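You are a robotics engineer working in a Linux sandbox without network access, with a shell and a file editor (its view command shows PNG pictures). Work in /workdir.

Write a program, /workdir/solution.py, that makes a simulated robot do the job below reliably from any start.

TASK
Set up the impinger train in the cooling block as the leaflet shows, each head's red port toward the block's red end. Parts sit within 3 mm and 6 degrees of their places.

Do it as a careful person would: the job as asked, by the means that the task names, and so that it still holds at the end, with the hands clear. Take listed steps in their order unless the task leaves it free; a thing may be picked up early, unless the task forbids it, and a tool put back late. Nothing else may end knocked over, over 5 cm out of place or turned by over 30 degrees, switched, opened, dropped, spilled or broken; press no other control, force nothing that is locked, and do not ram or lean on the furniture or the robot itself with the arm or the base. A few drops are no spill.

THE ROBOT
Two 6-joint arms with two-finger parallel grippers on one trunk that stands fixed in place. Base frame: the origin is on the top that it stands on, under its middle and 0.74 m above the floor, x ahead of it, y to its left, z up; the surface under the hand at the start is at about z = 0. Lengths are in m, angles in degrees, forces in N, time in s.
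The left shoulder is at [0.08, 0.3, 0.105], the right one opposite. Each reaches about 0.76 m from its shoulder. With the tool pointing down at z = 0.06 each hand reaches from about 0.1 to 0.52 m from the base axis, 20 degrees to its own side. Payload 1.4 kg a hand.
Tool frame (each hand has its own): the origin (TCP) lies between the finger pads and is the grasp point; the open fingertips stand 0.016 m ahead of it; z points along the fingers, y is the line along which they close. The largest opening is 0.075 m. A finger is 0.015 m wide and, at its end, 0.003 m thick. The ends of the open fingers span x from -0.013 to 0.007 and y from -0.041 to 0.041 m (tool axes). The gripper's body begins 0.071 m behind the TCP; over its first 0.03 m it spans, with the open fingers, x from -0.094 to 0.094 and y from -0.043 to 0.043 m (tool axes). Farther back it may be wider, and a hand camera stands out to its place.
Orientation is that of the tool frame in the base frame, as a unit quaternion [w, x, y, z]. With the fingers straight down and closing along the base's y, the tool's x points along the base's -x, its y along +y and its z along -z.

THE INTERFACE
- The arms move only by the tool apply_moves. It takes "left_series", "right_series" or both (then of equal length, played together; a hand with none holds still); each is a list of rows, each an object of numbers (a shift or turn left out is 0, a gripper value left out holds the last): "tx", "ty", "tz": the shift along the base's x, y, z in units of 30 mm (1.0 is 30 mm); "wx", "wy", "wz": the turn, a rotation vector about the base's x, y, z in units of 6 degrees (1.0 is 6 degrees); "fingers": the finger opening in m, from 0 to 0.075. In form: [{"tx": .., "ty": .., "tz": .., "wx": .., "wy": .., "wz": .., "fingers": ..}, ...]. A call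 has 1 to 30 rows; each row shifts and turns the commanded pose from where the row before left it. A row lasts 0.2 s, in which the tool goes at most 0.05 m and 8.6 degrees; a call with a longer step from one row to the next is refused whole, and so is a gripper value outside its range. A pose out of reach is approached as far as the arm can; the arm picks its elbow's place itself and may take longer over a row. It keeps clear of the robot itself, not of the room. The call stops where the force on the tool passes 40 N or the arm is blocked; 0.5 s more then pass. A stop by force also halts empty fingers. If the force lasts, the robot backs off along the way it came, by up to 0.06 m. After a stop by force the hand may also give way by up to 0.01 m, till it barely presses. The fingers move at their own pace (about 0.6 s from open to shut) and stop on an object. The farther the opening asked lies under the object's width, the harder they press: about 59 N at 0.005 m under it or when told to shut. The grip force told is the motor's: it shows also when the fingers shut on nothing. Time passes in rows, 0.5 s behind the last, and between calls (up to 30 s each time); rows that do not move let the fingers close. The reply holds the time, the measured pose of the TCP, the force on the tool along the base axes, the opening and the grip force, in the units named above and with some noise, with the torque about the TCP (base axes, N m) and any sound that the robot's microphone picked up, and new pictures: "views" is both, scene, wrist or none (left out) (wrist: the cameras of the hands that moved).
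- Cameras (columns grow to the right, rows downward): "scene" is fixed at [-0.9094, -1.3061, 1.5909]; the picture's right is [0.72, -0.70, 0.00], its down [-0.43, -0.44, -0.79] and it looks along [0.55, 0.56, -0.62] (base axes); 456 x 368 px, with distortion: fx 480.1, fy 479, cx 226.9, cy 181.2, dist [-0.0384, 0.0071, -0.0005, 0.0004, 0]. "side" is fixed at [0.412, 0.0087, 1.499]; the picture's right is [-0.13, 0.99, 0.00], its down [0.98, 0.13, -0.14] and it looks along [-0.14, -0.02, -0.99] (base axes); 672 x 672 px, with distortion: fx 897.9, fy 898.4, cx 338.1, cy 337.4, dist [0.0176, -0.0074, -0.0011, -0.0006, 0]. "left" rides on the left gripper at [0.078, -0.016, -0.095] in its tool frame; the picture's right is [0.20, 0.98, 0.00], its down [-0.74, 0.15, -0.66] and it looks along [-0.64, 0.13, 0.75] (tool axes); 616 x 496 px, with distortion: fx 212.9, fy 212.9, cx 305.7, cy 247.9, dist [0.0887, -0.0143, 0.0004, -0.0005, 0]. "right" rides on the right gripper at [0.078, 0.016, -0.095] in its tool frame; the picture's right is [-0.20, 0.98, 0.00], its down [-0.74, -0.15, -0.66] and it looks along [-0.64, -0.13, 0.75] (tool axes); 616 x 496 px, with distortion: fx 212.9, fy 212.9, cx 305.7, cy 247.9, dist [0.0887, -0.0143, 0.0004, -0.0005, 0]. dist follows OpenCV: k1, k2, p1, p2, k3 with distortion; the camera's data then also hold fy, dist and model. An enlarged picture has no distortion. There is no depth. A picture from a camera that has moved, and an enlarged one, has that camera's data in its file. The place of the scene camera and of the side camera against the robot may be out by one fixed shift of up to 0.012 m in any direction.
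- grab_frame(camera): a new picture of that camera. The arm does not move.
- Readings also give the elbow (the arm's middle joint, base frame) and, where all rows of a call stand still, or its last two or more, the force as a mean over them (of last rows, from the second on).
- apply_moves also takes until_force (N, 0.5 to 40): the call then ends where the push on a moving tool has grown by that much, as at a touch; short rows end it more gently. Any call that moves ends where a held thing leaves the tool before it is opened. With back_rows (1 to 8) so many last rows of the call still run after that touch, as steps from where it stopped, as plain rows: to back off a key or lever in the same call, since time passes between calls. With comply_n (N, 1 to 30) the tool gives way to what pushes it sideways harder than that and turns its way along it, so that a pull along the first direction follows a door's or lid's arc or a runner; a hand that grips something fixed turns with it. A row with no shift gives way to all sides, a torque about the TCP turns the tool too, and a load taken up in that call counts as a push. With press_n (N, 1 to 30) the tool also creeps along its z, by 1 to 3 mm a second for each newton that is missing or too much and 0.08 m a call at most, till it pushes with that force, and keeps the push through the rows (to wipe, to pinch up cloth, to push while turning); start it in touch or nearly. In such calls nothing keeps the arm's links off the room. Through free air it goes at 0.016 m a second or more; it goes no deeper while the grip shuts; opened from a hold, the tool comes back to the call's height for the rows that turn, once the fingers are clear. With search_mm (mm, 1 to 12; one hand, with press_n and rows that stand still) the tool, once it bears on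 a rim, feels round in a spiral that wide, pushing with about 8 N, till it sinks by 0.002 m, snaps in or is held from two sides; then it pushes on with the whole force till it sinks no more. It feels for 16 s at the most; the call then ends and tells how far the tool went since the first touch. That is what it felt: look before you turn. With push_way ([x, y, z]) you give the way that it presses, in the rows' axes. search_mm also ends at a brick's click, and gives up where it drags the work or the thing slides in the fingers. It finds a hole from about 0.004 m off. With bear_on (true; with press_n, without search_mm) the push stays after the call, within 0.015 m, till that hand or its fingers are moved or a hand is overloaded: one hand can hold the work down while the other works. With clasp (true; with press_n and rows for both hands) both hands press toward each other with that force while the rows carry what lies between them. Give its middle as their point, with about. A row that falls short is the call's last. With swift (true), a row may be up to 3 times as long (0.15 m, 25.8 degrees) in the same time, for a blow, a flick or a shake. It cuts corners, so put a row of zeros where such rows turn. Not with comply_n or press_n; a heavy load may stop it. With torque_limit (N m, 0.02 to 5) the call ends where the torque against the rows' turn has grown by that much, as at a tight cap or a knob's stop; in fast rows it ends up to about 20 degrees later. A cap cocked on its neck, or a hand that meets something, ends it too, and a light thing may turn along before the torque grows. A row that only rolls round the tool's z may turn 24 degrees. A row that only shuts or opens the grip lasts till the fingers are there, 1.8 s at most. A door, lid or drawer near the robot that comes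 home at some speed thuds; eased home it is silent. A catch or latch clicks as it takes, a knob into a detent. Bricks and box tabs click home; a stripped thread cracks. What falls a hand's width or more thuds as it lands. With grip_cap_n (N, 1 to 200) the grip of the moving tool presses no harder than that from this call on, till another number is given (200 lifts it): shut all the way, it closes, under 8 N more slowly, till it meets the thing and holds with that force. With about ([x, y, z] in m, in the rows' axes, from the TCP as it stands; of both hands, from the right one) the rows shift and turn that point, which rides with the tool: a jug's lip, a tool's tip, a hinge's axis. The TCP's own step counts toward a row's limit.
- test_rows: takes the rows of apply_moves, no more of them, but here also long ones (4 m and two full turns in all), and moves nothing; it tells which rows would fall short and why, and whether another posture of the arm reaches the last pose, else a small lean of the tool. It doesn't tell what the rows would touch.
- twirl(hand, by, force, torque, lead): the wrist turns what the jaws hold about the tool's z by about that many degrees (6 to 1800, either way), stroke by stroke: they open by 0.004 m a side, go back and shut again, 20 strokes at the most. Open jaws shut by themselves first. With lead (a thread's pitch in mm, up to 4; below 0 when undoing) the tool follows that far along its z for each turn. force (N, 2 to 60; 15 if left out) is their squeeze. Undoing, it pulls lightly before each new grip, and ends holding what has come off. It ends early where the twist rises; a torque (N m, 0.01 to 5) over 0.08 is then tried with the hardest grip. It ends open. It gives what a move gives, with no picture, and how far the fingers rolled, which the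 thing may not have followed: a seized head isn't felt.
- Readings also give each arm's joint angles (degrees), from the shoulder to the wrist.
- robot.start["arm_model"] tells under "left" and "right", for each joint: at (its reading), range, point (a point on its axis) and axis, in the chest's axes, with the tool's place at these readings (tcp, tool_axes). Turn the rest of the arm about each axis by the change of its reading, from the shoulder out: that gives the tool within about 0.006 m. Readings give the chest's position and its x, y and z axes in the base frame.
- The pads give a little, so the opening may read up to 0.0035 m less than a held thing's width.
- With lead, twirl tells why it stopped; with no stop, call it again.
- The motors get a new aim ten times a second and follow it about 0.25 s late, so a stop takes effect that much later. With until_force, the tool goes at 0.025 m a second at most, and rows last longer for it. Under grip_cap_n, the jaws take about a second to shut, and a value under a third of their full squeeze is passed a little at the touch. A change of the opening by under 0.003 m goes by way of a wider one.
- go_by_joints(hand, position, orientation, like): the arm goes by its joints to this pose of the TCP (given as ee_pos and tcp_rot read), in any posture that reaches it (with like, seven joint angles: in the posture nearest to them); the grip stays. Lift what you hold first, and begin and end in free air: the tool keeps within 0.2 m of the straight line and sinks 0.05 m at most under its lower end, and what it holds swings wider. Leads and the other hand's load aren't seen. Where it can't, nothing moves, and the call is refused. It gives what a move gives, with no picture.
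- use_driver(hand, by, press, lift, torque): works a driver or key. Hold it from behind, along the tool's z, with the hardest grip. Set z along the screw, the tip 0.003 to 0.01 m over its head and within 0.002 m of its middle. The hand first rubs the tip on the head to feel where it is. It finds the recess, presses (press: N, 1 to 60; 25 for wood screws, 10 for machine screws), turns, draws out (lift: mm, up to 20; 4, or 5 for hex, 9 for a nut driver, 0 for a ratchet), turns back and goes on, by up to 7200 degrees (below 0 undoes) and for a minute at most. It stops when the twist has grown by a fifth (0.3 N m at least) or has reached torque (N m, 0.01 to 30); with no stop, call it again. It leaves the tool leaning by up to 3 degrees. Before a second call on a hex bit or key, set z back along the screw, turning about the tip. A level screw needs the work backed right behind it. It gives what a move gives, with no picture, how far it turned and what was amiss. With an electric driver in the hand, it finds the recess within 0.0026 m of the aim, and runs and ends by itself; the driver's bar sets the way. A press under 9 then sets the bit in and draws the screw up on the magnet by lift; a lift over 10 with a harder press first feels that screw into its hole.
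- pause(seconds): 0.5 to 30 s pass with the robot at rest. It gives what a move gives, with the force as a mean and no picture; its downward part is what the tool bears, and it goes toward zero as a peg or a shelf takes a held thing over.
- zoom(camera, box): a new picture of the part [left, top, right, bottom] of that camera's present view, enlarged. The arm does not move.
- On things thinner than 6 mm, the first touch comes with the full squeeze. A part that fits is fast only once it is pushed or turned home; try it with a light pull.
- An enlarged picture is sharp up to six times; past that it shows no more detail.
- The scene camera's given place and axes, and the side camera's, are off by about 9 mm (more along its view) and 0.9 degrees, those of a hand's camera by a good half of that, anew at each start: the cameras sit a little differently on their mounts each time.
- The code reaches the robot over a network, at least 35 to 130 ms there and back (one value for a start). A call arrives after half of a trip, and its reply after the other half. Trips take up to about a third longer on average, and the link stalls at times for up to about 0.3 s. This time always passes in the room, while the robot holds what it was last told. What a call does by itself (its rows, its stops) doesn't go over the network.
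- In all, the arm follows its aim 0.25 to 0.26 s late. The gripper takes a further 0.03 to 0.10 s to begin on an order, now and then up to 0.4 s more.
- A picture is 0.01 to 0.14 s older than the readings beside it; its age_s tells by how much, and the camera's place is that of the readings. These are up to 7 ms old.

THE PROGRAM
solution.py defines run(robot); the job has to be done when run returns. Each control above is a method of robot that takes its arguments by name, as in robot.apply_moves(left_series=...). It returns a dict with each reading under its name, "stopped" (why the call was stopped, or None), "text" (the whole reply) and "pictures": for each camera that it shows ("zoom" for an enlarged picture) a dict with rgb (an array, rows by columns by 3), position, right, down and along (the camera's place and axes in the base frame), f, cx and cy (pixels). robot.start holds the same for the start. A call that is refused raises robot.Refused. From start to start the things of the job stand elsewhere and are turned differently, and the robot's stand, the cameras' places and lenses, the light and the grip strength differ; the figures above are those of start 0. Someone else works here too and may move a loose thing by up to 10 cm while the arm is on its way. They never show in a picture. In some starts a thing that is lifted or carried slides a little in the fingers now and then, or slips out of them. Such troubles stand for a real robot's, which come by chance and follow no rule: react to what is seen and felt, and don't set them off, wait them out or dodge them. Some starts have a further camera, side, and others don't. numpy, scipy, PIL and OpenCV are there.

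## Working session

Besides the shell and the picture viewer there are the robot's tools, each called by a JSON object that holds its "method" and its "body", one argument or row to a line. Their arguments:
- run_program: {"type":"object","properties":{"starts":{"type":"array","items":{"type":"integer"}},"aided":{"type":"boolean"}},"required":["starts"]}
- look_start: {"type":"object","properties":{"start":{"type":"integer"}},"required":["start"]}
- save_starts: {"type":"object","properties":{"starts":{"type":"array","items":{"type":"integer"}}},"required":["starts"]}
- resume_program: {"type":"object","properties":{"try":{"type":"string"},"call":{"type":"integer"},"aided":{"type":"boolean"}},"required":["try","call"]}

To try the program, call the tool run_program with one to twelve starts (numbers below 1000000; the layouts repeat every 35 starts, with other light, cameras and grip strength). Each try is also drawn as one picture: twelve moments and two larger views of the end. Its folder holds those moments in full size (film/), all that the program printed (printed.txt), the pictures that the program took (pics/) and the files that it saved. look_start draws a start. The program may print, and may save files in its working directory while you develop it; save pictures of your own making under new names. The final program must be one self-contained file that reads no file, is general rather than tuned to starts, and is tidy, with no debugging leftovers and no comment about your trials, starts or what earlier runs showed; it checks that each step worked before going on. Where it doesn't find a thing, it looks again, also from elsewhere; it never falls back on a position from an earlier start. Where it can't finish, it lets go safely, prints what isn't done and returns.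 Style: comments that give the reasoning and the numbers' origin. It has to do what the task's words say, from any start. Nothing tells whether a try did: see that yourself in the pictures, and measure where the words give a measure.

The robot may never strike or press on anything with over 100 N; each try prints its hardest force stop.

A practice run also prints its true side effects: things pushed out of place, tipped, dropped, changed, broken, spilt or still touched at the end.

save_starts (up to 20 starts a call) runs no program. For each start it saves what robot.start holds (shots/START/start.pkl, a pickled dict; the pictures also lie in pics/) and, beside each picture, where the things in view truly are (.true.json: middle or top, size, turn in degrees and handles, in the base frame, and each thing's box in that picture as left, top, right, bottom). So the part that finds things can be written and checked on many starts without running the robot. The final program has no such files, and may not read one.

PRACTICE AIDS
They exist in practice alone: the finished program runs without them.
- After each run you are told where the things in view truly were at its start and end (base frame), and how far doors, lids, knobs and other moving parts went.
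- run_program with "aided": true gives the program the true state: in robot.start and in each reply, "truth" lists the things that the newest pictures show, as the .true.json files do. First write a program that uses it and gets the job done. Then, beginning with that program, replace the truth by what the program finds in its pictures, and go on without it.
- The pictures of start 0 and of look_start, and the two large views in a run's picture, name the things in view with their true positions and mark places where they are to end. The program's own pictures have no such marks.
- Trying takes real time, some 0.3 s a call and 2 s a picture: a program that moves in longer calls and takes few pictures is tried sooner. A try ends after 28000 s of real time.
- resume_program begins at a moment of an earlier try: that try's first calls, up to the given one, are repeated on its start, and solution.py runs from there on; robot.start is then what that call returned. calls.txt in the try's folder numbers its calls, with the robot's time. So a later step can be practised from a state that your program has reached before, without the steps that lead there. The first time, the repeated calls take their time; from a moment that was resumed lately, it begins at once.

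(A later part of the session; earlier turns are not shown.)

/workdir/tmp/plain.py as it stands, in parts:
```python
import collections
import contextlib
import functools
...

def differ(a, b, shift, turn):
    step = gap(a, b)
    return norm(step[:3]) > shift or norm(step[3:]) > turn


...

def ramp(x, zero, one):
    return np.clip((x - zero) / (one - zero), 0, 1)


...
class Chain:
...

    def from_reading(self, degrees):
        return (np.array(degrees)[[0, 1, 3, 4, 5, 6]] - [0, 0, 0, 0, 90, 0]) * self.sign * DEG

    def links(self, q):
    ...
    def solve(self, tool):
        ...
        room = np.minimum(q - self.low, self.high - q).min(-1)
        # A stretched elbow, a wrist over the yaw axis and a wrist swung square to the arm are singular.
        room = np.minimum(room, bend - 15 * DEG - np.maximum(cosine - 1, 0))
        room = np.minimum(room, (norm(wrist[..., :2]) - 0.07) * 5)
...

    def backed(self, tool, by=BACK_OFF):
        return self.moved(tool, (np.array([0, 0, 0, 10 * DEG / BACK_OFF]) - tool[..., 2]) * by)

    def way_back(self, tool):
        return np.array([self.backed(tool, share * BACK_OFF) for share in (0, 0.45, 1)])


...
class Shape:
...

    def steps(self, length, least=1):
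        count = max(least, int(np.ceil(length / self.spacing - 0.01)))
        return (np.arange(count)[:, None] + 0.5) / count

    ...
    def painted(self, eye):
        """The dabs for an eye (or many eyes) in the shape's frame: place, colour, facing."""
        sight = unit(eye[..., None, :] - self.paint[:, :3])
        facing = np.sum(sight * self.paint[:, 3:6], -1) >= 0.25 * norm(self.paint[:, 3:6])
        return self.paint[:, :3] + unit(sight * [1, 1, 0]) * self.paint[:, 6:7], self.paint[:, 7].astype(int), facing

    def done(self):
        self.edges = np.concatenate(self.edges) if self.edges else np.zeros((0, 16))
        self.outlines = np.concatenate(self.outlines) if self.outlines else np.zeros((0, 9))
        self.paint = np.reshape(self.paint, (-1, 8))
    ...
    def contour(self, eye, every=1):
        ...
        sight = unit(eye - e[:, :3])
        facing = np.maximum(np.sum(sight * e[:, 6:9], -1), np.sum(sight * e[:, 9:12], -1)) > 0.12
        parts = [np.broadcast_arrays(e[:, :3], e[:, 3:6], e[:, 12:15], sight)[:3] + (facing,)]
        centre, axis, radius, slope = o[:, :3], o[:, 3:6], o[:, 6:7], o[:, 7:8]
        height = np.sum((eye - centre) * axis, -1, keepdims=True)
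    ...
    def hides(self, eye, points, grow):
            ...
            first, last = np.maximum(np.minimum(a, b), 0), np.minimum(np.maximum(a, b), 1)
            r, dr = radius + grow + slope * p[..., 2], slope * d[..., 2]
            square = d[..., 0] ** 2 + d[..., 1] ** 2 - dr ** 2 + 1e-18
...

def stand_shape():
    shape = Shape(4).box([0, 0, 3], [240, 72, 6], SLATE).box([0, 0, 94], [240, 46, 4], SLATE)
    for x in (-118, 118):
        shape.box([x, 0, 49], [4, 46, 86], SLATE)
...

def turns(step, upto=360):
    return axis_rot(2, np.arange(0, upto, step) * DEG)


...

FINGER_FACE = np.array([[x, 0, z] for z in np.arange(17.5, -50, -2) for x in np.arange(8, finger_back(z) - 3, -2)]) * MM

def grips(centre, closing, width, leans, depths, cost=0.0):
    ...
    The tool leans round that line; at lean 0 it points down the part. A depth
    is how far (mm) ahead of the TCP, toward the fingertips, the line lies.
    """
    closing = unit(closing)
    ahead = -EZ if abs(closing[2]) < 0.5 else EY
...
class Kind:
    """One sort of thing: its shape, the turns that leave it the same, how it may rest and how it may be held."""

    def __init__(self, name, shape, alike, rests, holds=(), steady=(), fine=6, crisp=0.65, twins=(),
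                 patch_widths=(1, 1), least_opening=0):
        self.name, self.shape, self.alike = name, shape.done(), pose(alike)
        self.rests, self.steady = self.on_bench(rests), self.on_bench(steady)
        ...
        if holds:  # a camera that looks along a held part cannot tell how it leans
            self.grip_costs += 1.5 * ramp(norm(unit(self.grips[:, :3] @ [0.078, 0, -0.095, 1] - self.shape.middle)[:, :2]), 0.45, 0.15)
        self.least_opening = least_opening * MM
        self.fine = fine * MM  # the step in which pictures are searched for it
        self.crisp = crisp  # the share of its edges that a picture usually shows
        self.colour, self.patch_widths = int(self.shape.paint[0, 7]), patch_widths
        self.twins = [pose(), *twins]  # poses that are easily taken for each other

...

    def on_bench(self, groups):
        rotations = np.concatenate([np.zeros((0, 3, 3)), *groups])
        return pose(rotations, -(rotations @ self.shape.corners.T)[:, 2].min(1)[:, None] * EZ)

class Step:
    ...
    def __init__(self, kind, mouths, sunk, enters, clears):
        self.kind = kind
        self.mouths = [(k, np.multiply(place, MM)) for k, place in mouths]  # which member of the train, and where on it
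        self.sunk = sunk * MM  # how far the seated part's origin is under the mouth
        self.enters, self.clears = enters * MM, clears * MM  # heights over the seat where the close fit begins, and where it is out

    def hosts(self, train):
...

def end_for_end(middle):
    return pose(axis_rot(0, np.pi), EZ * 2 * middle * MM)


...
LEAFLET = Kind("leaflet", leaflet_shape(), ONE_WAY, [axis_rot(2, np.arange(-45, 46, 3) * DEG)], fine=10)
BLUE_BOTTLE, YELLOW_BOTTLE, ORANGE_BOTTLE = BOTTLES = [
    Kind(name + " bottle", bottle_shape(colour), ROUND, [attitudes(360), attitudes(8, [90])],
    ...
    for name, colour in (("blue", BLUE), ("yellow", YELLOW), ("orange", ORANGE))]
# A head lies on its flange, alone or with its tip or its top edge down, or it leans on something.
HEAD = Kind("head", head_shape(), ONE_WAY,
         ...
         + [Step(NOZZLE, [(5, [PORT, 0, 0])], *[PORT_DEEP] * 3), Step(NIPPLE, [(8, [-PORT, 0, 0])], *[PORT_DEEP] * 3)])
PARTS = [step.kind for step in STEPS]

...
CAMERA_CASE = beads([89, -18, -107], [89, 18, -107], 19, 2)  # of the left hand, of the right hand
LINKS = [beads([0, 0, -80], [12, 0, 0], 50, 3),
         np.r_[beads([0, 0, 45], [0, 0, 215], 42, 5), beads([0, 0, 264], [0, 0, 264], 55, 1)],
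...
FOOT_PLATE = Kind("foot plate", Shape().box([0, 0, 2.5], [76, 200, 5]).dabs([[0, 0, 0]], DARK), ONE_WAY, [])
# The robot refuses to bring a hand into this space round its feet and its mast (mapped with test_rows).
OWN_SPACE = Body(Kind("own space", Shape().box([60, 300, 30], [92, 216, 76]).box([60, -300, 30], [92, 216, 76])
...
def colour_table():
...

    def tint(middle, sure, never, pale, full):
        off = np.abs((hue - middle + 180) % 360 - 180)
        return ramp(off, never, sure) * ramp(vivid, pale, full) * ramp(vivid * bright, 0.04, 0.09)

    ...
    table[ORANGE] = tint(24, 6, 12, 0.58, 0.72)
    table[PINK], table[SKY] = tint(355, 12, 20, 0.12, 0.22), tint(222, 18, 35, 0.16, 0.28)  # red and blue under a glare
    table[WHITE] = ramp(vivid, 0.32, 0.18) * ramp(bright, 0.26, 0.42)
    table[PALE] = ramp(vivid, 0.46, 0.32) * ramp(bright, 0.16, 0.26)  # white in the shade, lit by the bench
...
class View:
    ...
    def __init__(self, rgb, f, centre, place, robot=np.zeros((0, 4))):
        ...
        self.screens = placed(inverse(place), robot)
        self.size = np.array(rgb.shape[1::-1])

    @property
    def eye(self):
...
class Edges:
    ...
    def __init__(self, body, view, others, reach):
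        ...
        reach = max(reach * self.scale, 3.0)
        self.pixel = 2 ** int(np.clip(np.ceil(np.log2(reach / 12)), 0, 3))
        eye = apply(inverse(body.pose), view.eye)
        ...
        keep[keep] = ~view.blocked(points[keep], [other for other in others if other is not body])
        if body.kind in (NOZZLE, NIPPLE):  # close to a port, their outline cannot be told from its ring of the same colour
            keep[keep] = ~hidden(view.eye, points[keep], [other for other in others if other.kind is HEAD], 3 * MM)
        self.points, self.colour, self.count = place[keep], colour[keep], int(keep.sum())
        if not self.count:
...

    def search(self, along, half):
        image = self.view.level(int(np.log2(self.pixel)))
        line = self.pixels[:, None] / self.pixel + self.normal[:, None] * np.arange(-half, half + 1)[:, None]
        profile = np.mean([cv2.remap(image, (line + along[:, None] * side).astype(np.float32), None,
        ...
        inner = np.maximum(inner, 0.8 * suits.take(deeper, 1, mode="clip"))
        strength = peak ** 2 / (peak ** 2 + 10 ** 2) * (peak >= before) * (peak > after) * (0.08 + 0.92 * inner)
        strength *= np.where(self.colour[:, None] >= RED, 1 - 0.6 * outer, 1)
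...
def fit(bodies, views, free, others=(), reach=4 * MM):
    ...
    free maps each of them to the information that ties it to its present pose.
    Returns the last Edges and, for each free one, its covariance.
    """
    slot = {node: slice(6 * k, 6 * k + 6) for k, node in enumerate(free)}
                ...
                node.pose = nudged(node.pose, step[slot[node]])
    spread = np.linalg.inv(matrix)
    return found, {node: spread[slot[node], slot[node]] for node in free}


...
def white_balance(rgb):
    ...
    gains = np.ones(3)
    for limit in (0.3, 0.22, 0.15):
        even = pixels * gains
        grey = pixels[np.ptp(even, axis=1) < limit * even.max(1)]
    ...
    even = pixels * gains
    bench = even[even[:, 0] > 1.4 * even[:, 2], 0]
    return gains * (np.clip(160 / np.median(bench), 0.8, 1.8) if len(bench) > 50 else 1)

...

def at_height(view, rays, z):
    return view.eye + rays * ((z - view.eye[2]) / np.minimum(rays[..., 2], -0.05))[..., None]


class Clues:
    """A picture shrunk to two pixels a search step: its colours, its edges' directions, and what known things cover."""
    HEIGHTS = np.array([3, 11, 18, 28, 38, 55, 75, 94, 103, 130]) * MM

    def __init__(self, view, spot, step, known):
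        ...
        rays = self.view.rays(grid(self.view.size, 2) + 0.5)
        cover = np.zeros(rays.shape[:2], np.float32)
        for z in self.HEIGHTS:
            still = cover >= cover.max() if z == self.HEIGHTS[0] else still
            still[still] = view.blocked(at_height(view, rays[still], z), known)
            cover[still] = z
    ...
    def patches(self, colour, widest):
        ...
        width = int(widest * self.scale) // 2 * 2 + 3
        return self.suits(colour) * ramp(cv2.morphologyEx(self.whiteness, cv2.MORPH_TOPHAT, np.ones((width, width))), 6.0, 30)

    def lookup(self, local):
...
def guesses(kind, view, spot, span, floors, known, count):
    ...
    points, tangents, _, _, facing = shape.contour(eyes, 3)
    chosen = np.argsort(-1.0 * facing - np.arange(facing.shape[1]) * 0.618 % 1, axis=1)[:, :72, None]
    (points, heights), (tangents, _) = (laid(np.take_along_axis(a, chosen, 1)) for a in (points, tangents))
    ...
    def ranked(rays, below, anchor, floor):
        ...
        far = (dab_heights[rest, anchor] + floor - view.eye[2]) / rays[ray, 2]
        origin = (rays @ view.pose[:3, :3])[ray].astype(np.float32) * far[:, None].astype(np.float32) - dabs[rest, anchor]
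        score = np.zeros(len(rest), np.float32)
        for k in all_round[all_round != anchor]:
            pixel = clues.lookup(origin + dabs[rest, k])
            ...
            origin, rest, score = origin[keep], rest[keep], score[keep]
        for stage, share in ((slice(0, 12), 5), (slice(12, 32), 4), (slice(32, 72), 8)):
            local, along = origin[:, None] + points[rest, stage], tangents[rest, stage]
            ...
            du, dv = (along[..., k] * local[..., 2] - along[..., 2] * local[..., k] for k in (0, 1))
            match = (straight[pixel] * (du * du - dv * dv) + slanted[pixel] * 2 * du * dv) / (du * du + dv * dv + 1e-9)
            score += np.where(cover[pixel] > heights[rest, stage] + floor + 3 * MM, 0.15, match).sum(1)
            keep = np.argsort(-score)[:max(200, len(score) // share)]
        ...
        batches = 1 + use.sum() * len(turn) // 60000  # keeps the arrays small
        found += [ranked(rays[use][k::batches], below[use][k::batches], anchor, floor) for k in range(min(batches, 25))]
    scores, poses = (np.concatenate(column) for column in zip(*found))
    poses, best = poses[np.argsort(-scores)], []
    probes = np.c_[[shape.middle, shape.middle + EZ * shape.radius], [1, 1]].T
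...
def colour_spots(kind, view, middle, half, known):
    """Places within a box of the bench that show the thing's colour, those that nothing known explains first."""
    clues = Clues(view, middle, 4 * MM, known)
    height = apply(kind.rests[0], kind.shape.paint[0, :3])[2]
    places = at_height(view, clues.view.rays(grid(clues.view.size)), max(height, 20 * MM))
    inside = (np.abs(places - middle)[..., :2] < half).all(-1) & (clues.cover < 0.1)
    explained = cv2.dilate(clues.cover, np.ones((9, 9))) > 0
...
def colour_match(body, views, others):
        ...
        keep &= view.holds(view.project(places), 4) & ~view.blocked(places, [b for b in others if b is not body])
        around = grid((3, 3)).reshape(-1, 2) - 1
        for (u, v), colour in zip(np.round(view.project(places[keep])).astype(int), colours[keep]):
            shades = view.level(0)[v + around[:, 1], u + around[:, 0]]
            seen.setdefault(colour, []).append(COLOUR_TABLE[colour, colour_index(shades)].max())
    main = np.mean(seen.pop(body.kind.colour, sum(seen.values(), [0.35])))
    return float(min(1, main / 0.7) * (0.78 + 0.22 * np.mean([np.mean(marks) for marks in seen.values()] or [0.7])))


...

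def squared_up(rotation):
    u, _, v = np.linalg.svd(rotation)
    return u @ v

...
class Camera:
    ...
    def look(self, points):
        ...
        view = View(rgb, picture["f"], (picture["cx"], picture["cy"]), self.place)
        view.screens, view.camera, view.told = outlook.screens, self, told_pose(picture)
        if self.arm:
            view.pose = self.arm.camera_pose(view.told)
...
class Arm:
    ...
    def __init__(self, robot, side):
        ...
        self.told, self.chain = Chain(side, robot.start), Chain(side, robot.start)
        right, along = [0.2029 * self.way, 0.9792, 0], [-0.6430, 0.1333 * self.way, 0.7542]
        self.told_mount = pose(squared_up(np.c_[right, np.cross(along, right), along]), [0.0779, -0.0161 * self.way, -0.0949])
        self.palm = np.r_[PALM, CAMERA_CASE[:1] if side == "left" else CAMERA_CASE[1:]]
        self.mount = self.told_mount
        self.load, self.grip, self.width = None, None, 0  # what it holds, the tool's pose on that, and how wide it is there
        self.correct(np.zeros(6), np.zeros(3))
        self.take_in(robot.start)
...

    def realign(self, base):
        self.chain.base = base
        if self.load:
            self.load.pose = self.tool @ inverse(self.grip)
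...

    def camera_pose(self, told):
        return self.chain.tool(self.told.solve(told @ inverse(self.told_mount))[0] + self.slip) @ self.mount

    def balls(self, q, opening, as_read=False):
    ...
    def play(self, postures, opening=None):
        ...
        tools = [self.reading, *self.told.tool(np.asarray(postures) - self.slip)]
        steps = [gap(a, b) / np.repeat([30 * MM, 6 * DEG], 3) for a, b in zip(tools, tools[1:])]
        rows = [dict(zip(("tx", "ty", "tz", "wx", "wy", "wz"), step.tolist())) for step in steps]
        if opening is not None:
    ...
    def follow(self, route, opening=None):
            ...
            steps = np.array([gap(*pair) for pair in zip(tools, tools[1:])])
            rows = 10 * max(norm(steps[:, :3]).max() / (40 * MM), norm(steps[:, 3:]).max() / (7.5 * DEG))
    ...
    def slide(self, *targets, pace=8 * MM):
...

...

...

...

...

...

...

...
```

```bash
cd /workdir; cp -r src tmp/src_bak6; cat tmp/ed.py; cat > tmp/lint.py <<'EOF'
import ast,sys,collections,builtins,re
src=open(sys.argv[1]).read(); tree=ast.parse(src)
loads=collections.Counter(); attr_loads=collections.Counter(); attr_stores=set()
for n in ast.walk(tree):
    if isinstance(n,ast.Name) and isinstance(n.ctx,ast.Load): loads[n.id]+=1
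    if isinstance(n,ast.Attribute):
        if isinstance(n.ctx,ast.Load): attr_loads[n.attr]+=1
        else: attr_stores.add(n.attr)
top=set()
for n in tree.body:
    if isinstance(n,(ast.FunctionDef,ast.ClassDef)): top.add(n.name)
    elif isinstance(n,(ast.Import,ast.ImportFrom)): top|={(a.asname or a.name) for a in n.names}
    elif isinstance(n,ast.Assign): top|={m.id for t in n.targets for m in ast.walk(t) if isinstance(m,ast.Name)}
print('unused top',[t for t in top if not loads[t]])
print('unused attrs',[a for a in attr_stores if not attr_loads[a]])
for c in tree.body:
    if isinstance(c,ast.ClassDef):
        for f in c.body:
            if isinstance(f,ast.FunctionDef) and not f.name.startswith('__') and not attr_loads[f.name]: print('unused method',c.name,f.name)
funcs=[f for c in tree.body for f in ([c] if isinstance(c,ast.FunctionDef) else c.body if isinstance(c,ast.ClassDef) else []) if isinstance(f,ast.FunctionDef)]
for f in funcs:
    st={n.id for n in ast.walk(f) if isinstance(n,ast.Name) and isinstance(n.ctx,ast.Store)}|{n.arg for n in ast.walk(f) if isinstance(n,ast.arg)}|{n.name for n in ast.walk(f) if isinstance(n,(ast.FunctionDef,ast.ExceptHandler)) and n is not f and n.name}
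    ld={n.id for n in ast.walk(f) if isinstance(n,ast.Name) and isinstance(n.ctx,ast.Load)}
    if st-ld-{'_','self','cls'}: print('unused local',f.name,st-ld-{'_','self','cls'})
    if ld-st-top-set(dir(builtins)): print('UNDEFINED',f.name,ld-st-top-set(dir(builtins)))
W=int(sys.argv[2]) if len(sys.argv)>2 else 120
long=[(i+1,l) for i,l in enumerate(src.split('\n')) if len(l)>W]
print(len(src.split('\n')),'lines;',len(long),'over',W)
if len(sys.argv)>3:
    for i,l in long: print(i,l)
EOF
cat src/*.py | grep -v "NOTE(\|SAVE(" > tmp/plain.py; python3 tmp/lint.py tmp/plain.py 120;  python3 tmp/lint.py tmp/plain.py 130 | tail -1; python3 --version; python3 -c "import black" ; python3 -c "import yapf"; python3 -c "import autopep8"; cat tmp/dry.sh; grep -n "fit(" tmp/t33.py tmp/pl.py | head
```

```text
def sub(f,a,b,n=1):
    f='/workdir/src/'+f if not f.startswith('/') else f
    import glob; f=glob.glob(f+'*')[0]
    s=open(f).read(); assert s.count(a)>=1,(f,a); assert n==0 or s.count(a)==1,('many',f,a); open(f,'w').write(s.replace(a,b))
def between(f,a,b,new):
    f='/workdir/src/'+f if not f.startswith('/') else f
    import glob; f=glob.glob(f+'*')[0]
    s=open(f).read(); i=s.index(a); j=len(s) if b is None else s.index(b,i); open(f,'w').write(s[:i]+new+s[j:])
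unused top ['YELLOW_BOTTLE', 'ORANGE_BOTTLE']
unused attrs ['camera', 'share']
unused local adjust {'left'}
unused local measure {'found'}
2611 lines; 61 over 120
2611 lines; 21 over 130
Python 3.13.15
export OPENBLAS_NUM_THREADS=1
ALL="016_start0 017_start1 016_start2 016_start3 015_start4 017_start5 016_start6 016_start7 017_start8 017_start9 016_start10 016_start11 017_start12 016_start13 017_start14 017_start15 017_start16 017_start17 017_start18 020_start19 020_start20 020_start21 020_start22 020_start23 020_start24 020_start25 015_start26 020_start27 020_start28 020_start29 015_start30 010_start31 020_start32 020_start33"
if [ $# -gt 0 ]; then L=""; for n in "$@"; do L="$L $(echo $ALL | tr ' ' '\n' | grep "start$n\$")"; done; else L=$ALL; fi
echo $L | tr ' ' '\n' | xargs -P2 -n1 python3 t33.py > a.txt 2>&1
grep -v "^ " a.txt | sed 's/B.32([0-9.]*) #[1-4] //g; s/\(\[[^]]*\]\)\( \1\)*/\1/g; s/^0.._start//'Traceback (most recent call last):
  File "<string>", line 1, in <module>
    import black
ModuleNotFoundError: No module named 'black'
Traceback (most recent call last):
  File "<string>", line 1, in <module>
    import yapf
ModuleNotFoundError: No module named 'yapf'
Traceback (most recent call last):
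  File "<string>", line 1, in <module>
    import autopep8
ModuleNotFoundError: No module named 'autopep8'
```

```bash
cd /workdir/tmp; cat > tidy1.py <<'EOF'
from ed import *
# ---- 10
sub('10_','import collections\n','''"""Sets up the impinger train in the cooling block.

The leaflet's train, from the block's red end: two blue bottles, the yellow one
and the orange one; on each a head with its red port toward the red end; a
bridge from each blue port to the next head's red one; the red nozzle in the
first red port and the blue nipple in the last blue one.

The hands are millimetres and degrees away from where they are read, while the
parts have less than a millimetre of play. So nothing goes by readings alone:

1. Both hands look at the block from several sides, which calibrates the
   joints and the cameras.
2. Things are found by their colours, and measured by fitting their shapes to
   the edges in enlarged pictures.
3. A grip is chosen that has room both where the part lies and where it goes.
   If there is none, the part is put down on the way and taken again.
4. Just over its hole, the part and the hole are measured in the same
   pictures, so that the cameras' errors cancel. Then the part is eased in.
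5. Each step is checked in a new picture. After a slip or a surprise, the job
   goes on from what can be seen then. At the end the whole train is checked.

Lengths are in m and angles in radians unless a docstring says otherwise.
"""
import collections
''')
sub('10_','''def differ(a, b, shift, turn):
''','''def differ(a, b, shift, turn):
    """Whether two poses are more than a shift or a turn apart."""
''')
sub('10_','''def ramp(x, zero, one):
''','''def ramp(x, zero, one):
    """A soft threshold: 0 at one value and beyond it, 1 at the other and beyond that."""
''')
sub('10_','''    def from_reading(self, degrees):
''','''    def from_reading(self, degrees):
        """A reading lists seven angles, of which the third is always 0."""
''')
sub('10_','''are singular.
''','''are singular:
        # near them a small move of the tool is a large one of the joints. Keep about 15 degrees away.
''')
sub('10_','''    def backed(self, tool, by=BACK_OFF):
''','''    def backed(self, tool, by=BACK_OFF):
        """The tool drawn back along its fingers."""
''')
sub('10_','''    def way_back(self, tool):
''','''    def way_back(self, tool):
        """The poses at which the way to and from a grip is checked for room."""
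''')
# ---- 20
sub('20_','''    def steps(self, length, least=1):
''','''    def steps(self, length, least=1):
        """Where the edge points lie on a line of this length, as a column of shares."""
''')
sub('20_','''place, colour, facing."""
        sight = unit(eye[..., None, :] - self.paint[:, :3])
''','''place, colour, facing."""
        sight = unit(eye[..., None, :] - self.paint[:, :3])
        # Seen flatter than 15 degrees, a face mirrors the room instead of showing its colour.
''')
sub('20_','''    def done(self):
''','''    def done(self):
        """Turn the lists into arrays, once the shape is complete."""
''')
sub('20_','''        facing = np.maximum(np.sum(sight * e[:, 6:9], -1)''','''        # An edge shows if one of its faces is turned to the eye by 7 degrees or more.
        facing = np.maximum(np.sum(sight * e[:, 6:9], -1)''')
sub('20_','''        centre, axis, radius, slope = o[:, :3]''','''        # A cone's two outlines are where the sight lines graze it.
        centre, axis, radius, slope = o[:, :3]''')
sub('20_','''            r, dr = radius + grow''','''            # Along a line, (distance from the axis)^2 - radius^2 is a parabola; inside the cone it is below 0.
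            r, dr = radius + grow''')
# ---- 30
sub('30_','''def stand_shape():
''','''def stand_shape():
    """The grey stand in whose holes heads hang."""
''')
sub('30_','''def turns(step, upto=360):
''','''def turns(step, upto=360):
    """Rotations about z in steps (degrees)."""
''')
sub('30_','''FINGER_FACE = np.array([[x, 0, z] for z in np.arange(17.5, -50, -2) for x in np.arange(8, finger_back(z) - 3, -2)]) * MM''',
'''# Points on a finger's inner face and up to 1.5 mm round it.
FINGER_FACE = MM * np.array([[x, 0, z] for z in np.arange(17.5, -50, -2)
                             for x in np.arange(8, finger_back(z) - 3, -2)])''')
sub('30_','''toward the fingertips, the line lies.
''','''toward the fingertips, the line lies.
    The nearer the tips, the less sure the hold, so the cost grows with it.
''')
sub('30_','''how it may rest and how it may be held."""
''','''how it may rest and how it may be held.

    Its rests are all the attitudes in which it may be found; the steady ones are those in which it may be left.
    """
''')
sub('30_','''            self.grip_costs += 1.5 * ramp(norm(unit(self.grips[:, :3] @ [0.078, 0, -0.095, 1] - self.shape.middle)[:, :2]), 0.45, 0.15)
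''','''            eyes = self.grips[:, :3] @ [0.078, 0, -0.095, 1]  # midway between the two hands' camera mounts
            self.grip_costs += 1.5 * ramp(norm(unit(eyes - self.shape.middle)[:, :2]), 0.45, 0.15)
''')
sub('30_','''        self.colour, self.patch_widths = int(self.shape.paint[0, 7]), patch_widths
''','''        self.colour = int(self.shape.paint[0, 7])
        self.patch_widths = patch_widths  # how wide it is at its first two dabs
''')
sub('30_','''    def on_bench(self, groups):
''','''    def on_bench(self, groups):
        """Poses with these rotations in which the thing touches z = 0."""
''')
sub('30_','''        self.mouths = [(k, np.multiply(place, MM)) for k, place in mouths]  # which member of the train, and where on it
''','''        self.mouths = [(k, np.multiply(place, MM)) for k, place in mouths]  # a member of the train, and where on it
''')
sub('30_','''        self.enters, self.clears = enters * MM, clears * MM  # heights over the seat where the close fit begins, and where it is out
''','''        self.enters = enters * MM  # the height over the seat at which the close fit begins
        self.clears = clears * MM  # the height over the seat at which the part is all out
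''')
sub('30_','''def end_for_end(middle):
''','''def end_for_end(middle):
    """A part turned over about a height (mm) on its axis."""
''')
sub('30_','BLUE_BOTTLE, YELLOW_BOTTLE, ORANGE_BOTTLE = BOTTLES = [','BOTTLES = [')
between('30_','# A head lies on its flange','PARTS = [','''# A head can be held by its top block lengthwise or across, by its flange, from top to plug, by its plug, or by
# its tube. The tube is the worse the farther down, because the head's weight then has a longer lever.
HEAD_GRIPS = (
    [hold for side in (1, -1) for hold in
     grips([0, 0, -8.5], EX * side, 42, ALL_ROUND, [4, 9]) + grips([0, 0, -6], EY * side, 21, LEANS, [9], 0.3)
     + grips([0, 0, -19], EY * side, 36, ALL_ROUND, [8], 0.8)
     + grips([0, 0, -16], EZ * side, 32, ALL_ROUND, [20.5], -0.5)]
    + [hold for turn in ROUND
       for hold in grips([0, 0, -29.5], turn[0], 25.2, [90, 105, 120, -90, -105, -120], [10], 1.5)]
    + [hold for turn in ROUND for z, depth in ((-43, 9), (-54, 10), (-66, 10), (-79, 11), (-92, 12))
       for hold in grips([0, 0, z], turn[0], 6, [*range(-150, -29, 15), *range(30, 151, 15)], [depth], -z / 60 - 0.3)])
# A head lies on its flange, alone or with its tip or its top edge down, or it leans on something.
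HEAD = Kind("head", head_shape(), ONE_WAY,
            [attitudes(8, [77, 90, 104, 117, 132], [-30, 0, 30, 90]), attitudes(15, [180], upto=180)],
            HEAD_GRIPS, [attitudes(30, [90], [0, 180])],
            fine=2.5, crisp=0.83, twins=pose(turns(30)[1:]), patch_widths=(10 * MM, 45 * MM))
# A bridge is held by its green sleeve or, less surely, across its legs or from the sleeve's top to its bottom.
BRIDGE_GRIPS = (
    grips([0, 0, 40], EY, 13, LEANS, [4, 9, 13]) + grips([0, 0, 24], EX, 2 * LEG + 8, LEANS, [12, 14.5], 1)
    + [hold for side in (1, -1) for hold in grips([0, 0, 40], EZ * side, 13, range(-30, 31, 15), [11.5], 1)])
BRIDGE = Kind("bridge", bridge_shape(), TWOFOLD, [attitudes(8, [0, 180], upto=180), attitudes(8, [20, 86])],
              BRIDGE_GRIPS, [attitudes(30, upto=180), attitudes(30, [86])], fine=1.8, crisp=0.62)
# A fitting that has rolled against a wall leaves room for the fingers only at its ends.
BY_THE_ENDS = [hold for side in (1, -1) for hold in grips([0, 0, 21], EZ * side, 42, [0], [9, 11.5], 1.5)]
NOZZLE = Kind("nozzle", nozzle_shape(), ROUND, [attitudes(360, [0, 180]), attitudes(10, [82])],
              grips([0, 0, 19], EY, 15, ALL_ROUND, [8, 11, 13])
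              + grips([0, 0, 41.5], EY, 22, ALL_ROUND, [6, 10], 0.8) + BY_THE_ENDS,
              [attitudes(360), attitudes(30, [82])], fine=1.5, crisp=0.71)
# Fingers that leave the nipple's barb have to open wider than its collar, or that may wedge between them.
NIPPLE = Kind("nipple", nipple_shape(), ROUND, [attitudes(360), attitudes(10, [90])],
              grips([0, 0, 19], EY, 16, ALL_ROUND, [7, 10, 13]) + BY_THE_ENDS
              + grips([0, 0, 35], EY, 7.8, LEANS, [12], -0.3)
              + grips([0, 0, 36.5], EY, 7.8, [-75, -60, -45, 45, 60, 75], [12], -0.2),
              [attitudes(360), attitudes(30, [90])], fine=1.5, twins=[end_for_end(19)], least_opening=20)
# The leaflet's steps in their order: bottles from the red end, heads, bridges, inlet and outlet.
STEPS = ([Step(kind, [(0, [x, 0, 40])], 40 - WELL_FLOOR, 34, 34) for kind, x in zip(BOTTLES[:1] + BOTTLES, WELLS)]
         + [Step(HEAD, [(k, [0, 0, BOTTLE_TALL])], -HEAD_SEAT, 11, 86) for k in (1, 2, 3, 4)]
         + [Step(BRIDGE, [(k, [-PORT, 0, 0]), (k + 1, [PORT, 0, 0])], *[PORT_DEEP] * 3) for k in (5, 6, 7)]
         + [Step(NOZZLE, [(5, [PORT, 0, 0])], *[PORT_DEEP] * 3), Step(NIPPLE, [(8, [-PORT, 0, 0])], *[PORT_DEEP] * 3)])
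''')
# ---- 35
sub('35_','''LINKS = [beads''','''# The foot, the upper arm, the forearm and the wrist, each in its frame of Chain.links().
LINKS = [beads''')
sub('35_','''and its mast (mapped with test_rows).''','''and its mast (bounds as test_rows tells).''')
# ---- 40
sub('40_','''    def tint(middle, sure, never, pale, full):
''','''    def tint(middle, sure, never, pale, full):
        """A hue, the degrees off it that surely and never count, and the saturations that are too pale and enough."""
''')
sub('40_','''    table[PINK], table[SKY] = tint(355, 12, 20, 0.12, 0.22), tint(222, 18, 35, 0.16, 0.28)  # red and blue under a glare
''','''    table[PINK] = tint(355, 12, 20, 0.12, 0.22)  # red under a glare
    table[SKY] = tint(222, 18, 35, 0.16, 0.28)  # blue under a glare
''')
sub('40_','''        self.pixel = 2 ** int''','''        # The picture is halved till the reach is 12 of its pixels at most; edge points are taken 2.5 of them apart.
        self.pixel = 2 ** int''')
sub('40_','''        if body.kind in (NOZZLE, NIPPLE):  # close to a port, their outline cannot be told from its ring of the same colour
''','''        if body.kind in (NOZZLE, NIPPLE):
            # Close to a port, their outline cannot be told from its ring of the same colour.
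''')
sub('40_','''    def search(self, along, half):
''','''    def search(self, along, half):
        """Find the steepest changes across each edge point, and rate them by the colours on their two sides."""
''')
sub('40_','''        strength = peak ** 2 /''','''        # A step of 10 grey levels is just clear of the grain and counts half.
        strength = peak ** 2 /''')
sub('40_','''    Returns the last Edges and, for each free one, its covariance.
''','''    Edges are sought within a reach that shrinks to under a millimetre.
    Returns the last Edges.
''')
sub('40_','''    spread = np.linalg.inv(matrix)
    return found, {node: spread[slot[node], slot[node]] for node in free}
''','''    return found
''')
# ---- 45
sub('45_','''    for limit in (0.3, 0.22, 0.15):
''','''    for limit in (0.3, 0.22, 0.15):  # as the cast goes, ever less saturation counts as grey
''')
sub('45_','''    bench = even[even[:, 0] > 1.4 * even[:, 2], 0]
''','''    bench = even[even[:, 0] > 1.4 * even[:, 2], 0]  # the bench is brown; the colour table suits a red of 160 on it
''')
sub('45_','''def at_height(view, rays, z):
''','''def at_height(view, rays, z):
    """Where a view's rays come down to a height."""
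''')
sub('45_','''    """A picture shrunk to two pixels a search step: its colours, its edges' directions, and what known things cover."""
''','''    """A picture shrunk to two pixels a search step: its colours, its edges' directions, what known things cover."""
''')
sub('45_','''        cover = np.zeros(rays.shape[:2], np.float32)
        for z in self.HEIGHTS:
            still = cover >= cover.max() if z == self.HEIGHTS[0] else still
''','''        cover, still = np.zeros(rays.shape[:2], np.float32), np.ones(rays.shape[:2], bool)
        for z in self.HEIGHTS:
''')
sub('45_','''        return self.suits(colour) * ramp(cv2.morphologyEx(self.whiteness, cv2.MORPH_TOPHAT, np.ones((width, width))), 6.0, 30)
''','''        stands_out = cv2.morphologyEx(self.whiteness, cv2.MORPH_TOPHAT, np.ones((width, width)))
        return self.suits(colour) * ramp(stands_out, 6.0, 30)
''')
sub('45_','''    chosen = np.argsort(''','''    # Up to 72 visible edge points of each resting pose; the golden ratio spreads any first few of them all over it.
    chosen = np.argsort(''')
sub('45_','''        origin = (rays @ view.pose[:3, :3])[ray].astype(np.float32) * far[:, None].astype(np.float32) - dabs[rest, anchor]
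''','''        origin = (rays @ view.pose[:3, :3])[ray].astype(np.float32) * far[:, None].astype(np.float32)
        origin -= dabs[rest, anchor]
''')
sub('45_','''        for stage, share in ((slice''','''        # Only the best share of the poses goes on to the next batch of edge points.
        for stage, share in ((slice''')
sub('45_','''            match = (straight[pixel] * (du * du - dv * dv) + slanted[pixel] * 2 * du * dv) / (du * du + dv * dv + 1e-9)
''','''            match = straight[pixel] * (du * du - dv * dv) + slanted[pixel] * 2 * du * dv
            match /= du * du + dv * dv + 1e-9
''')
sub('45_','''        found += [ranked(rays[use][k::batches], below[use][k::batches], anchor, floor) for k in range(min(batches, 25))]
''','''        found += [ranked(rays[use][k::batches], below[use][k::batches], anchor, floor)
                  for k in range(min(batches, 25))]
''')
sub('45_','''those that nothing known explains first."""
''','''those that nothing known explains first.

    Each comes with whether it is such an unexplained one: the others weigh a tenth at most.
    """
''')
sub('45_','''    return float(min(1, main / 0.7) * (0.78 + 0.22 * np.mean([np.mean(marks) for marks in seen.values()] or [0.7])))
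''','''    rest = np.mean([np.mean(marks) for marks in seen.values()] or [0.7])
    return float(min(1, main / 0.7) * (0.78 + 0.22 * rest))  # highlights may take three dabs in ten
''')
sub('45_','''        around = grid((3, 3)).reshape(-1, 2) - 1
''','''        nearby = grid((3, 3)).reshape(-1, 2) - 1
''')
sub('45_','[v + around[:, 1], u + around[:, 0]]','[v + nearby[:, 1], u + nearby[:, 0]]')
# ---- 50
sub('50_','''def squared_up(rotation):
''','''def squared_up(rotation):
    """The true rotation nearest to a matrix of rounded axes."""
''')
sub('50_','''        view.screens, view.camera, view.told = outlook.screens, self, told_pose(picture)
''','''        view.screens, view.told = outlook.screens, told_pose(picture)
        view.camera = self  #DEBUG
''')
sub('40_','''        self.size = np.array(rgb.shape[1::-1])
''','''        self.size = np.array(rgb.shape[1::-1])
        self.told = place  # the camera's pose as the robot reports it
''')
sub('50_','''        right, along = [0.2029 * self.way, 0.9792, 0], [-0.6430, 0.1333 * self.way, 0.7542]
        self.told_mount = pose(squared_up(np.c_[right, np.cross(along, right), along]), [0.0779, -0.0161 * self.way, -0.0949])
''','''        # The hand's camera in the tool frame, from the robot's description.
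        right, along = [0.2029 * self.way, 0.9792, 0], [-0.6430, 0.1333 * self.way, 0.7542]
        self.told_mount = pose(squared_up(np.c_[right, np.cross(along, right), along]),
                               [0.0779, -0.0161 * self.way, -0.0949])
''')
sub('50_','''        self.load, self.grip, self.width = None, None, 0  # what it holds, the tool's pose on that, and how wide it is there
''','''        # What it holds, the tool's pose on that, and how wide that is between the fingers.
        self.load, self.grip, self.width = None, None, 0
''')
sub('50_','''    def realign(self, base):
''','''    def realign(self, base):
        """Set the correction for the present posture, and let the load follow the hand."""
''')
sub('50_','''    def camera_pose(self, told):
''','''    def camera_pose(self, told):
        """Where the hand's camera truly is when a picture tells this pose."""
''')
sub('50_','''        steps = [gap(a, b) / np.repeat([30 * MM, 6 * DEG], 3) for a, b in zip(tools, tools[1:])]
''','''        # A row's units are 30 mm and 6 degrees, and a call takes 30 rows.
        steps = [gap(a, b) / np.repeat([30 * MM, 6 * DEG], 3) for a, b in zip(tools, tools[1:])]
''')
sub('50_','''            rows = 10 * max(norm(steps''','''            # 40 mm and 7.5 degrees stay safely under the 50 mm and 8.6 degrees that a row may have.
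            rows = 10 * max(norm(steps''')
sub('50_','''        if room[-1] < -6 * DEG:
''','''        if room[-1] < -6 * DEG:  # the limits in Chain.solve() have that much to spare
''')
sub('50_','''        """Go to a tool pose in small level circles, a turn in six rows, so that a part finds its way off a chamfer."""
''','''        """Go to a tool pose in small level circles, a turn in six rows, so that a part finds its way off a rim."""
''')
sub('50_','''        sway = axis_rot(2, rows * np.pi / 3)[:, 0] * radius * np.minimum(np.minimum(rows, rows[-1] - rows) / 3, 1)[:, None]
        self.slide(*[shifted(nudged(self.tool, step * min(row / (rows[-1] - 3), 1)), by) for row, by in zip(rows, sway)])
''','''        swell = np.minimum(np.minimum(rows, rows[-1] - rows) / 3, 1)  # the circles grow and die down in three rows
        sway = axis_rot(2, rows * np.pi / 3)[:, 0] * radius * swell[:, None]
        self.slide(*[shifted(nudged(self.tool, step * min(row / (rows[-1] - 3), 1)), by)
                     for row, by in zip(rows, sway)])
''')
sub('50_','''            if norm(miss[:3]) > (8 if before else 13) * MM:  # friction alone leaves up to 9 mm of a long move undone
''','''            # Soft joints leave up to a centimetre of a long move undone, and less of a short one.
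            if norm(miss[:3]) > (8 if before else 13) * MM:
''')
# ---- 55
sub('55_','''    def for_load(self, kind, poses):
''','''    def for_load(self, kind, poses):
        """A carried part's least clearance from the things and the bench, for each of its poses."""
''')
sub('55_','''            balls = np.concatenate([balls, placed(self.arm.chain.tool(q) @ inverse(self.arm.grip), self.arm.load.shape.balls)], 1)
''','''            balls = np.concatenate([balls, placed(self.load_poses(q), self.arm.load.shape.balls)], 1)
''')
sub('55_','''    def on_way(self, q, opening):
''','''    def on_way(self, q, opening):
        """The least of all clearances of the arm and its load, for each posture."""
''')
sub('55_','self.for_load(self.arm.load.kind, self.arm.chain.tool(q) @ inverse(self.arm.grip))','self.for_load(self.arm.load.kind, self.load_poses(q))')
sub('55_','''    def for_itself(self, q, opening):
''','''    def load_poses(self, q):
        return self.arm.chain.tool(q) @ inverse(self.arm.grip)

    def for_itself(self, q, opening):
''')
sub('55_','''It keeps 15 mm from everything,
        except that it may open up gradually from a tight start or goal.
''','''It keeps 15 mm from everything,
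        since a soft arm may trail and sag by a centimetre, except that it may
        open up gradually from a tight start or goal.
''')
sub('55_','''        touched = [obstacle for obstacle in self.obstacles if Room(self.arm, [obstacle]).for_others(ends[:1], opening)[0] < 2 * MM]
''','''        touched = [obstacle for obstacle in self.obstacles
                   if Room(self.arm, [obstacle]).for_others(ends[:1], opening)[0] < 2 * MM]
''')
sub('55_','''                result &= gauge(q, opening) > np.minimum(15 * MM, (tight + 0.15 * cdist(q * lever, ends * lever)).min(1))
''','''                opened_up = (tight + 0.15 * cdist(q * lever, ends * lever)).min(1)
                result &= gauge(q, opening) > np.minimum(15 * MM, opened_up)
''')
EOF
python3 tidy1.py && echo ok
```

```text
ok
```

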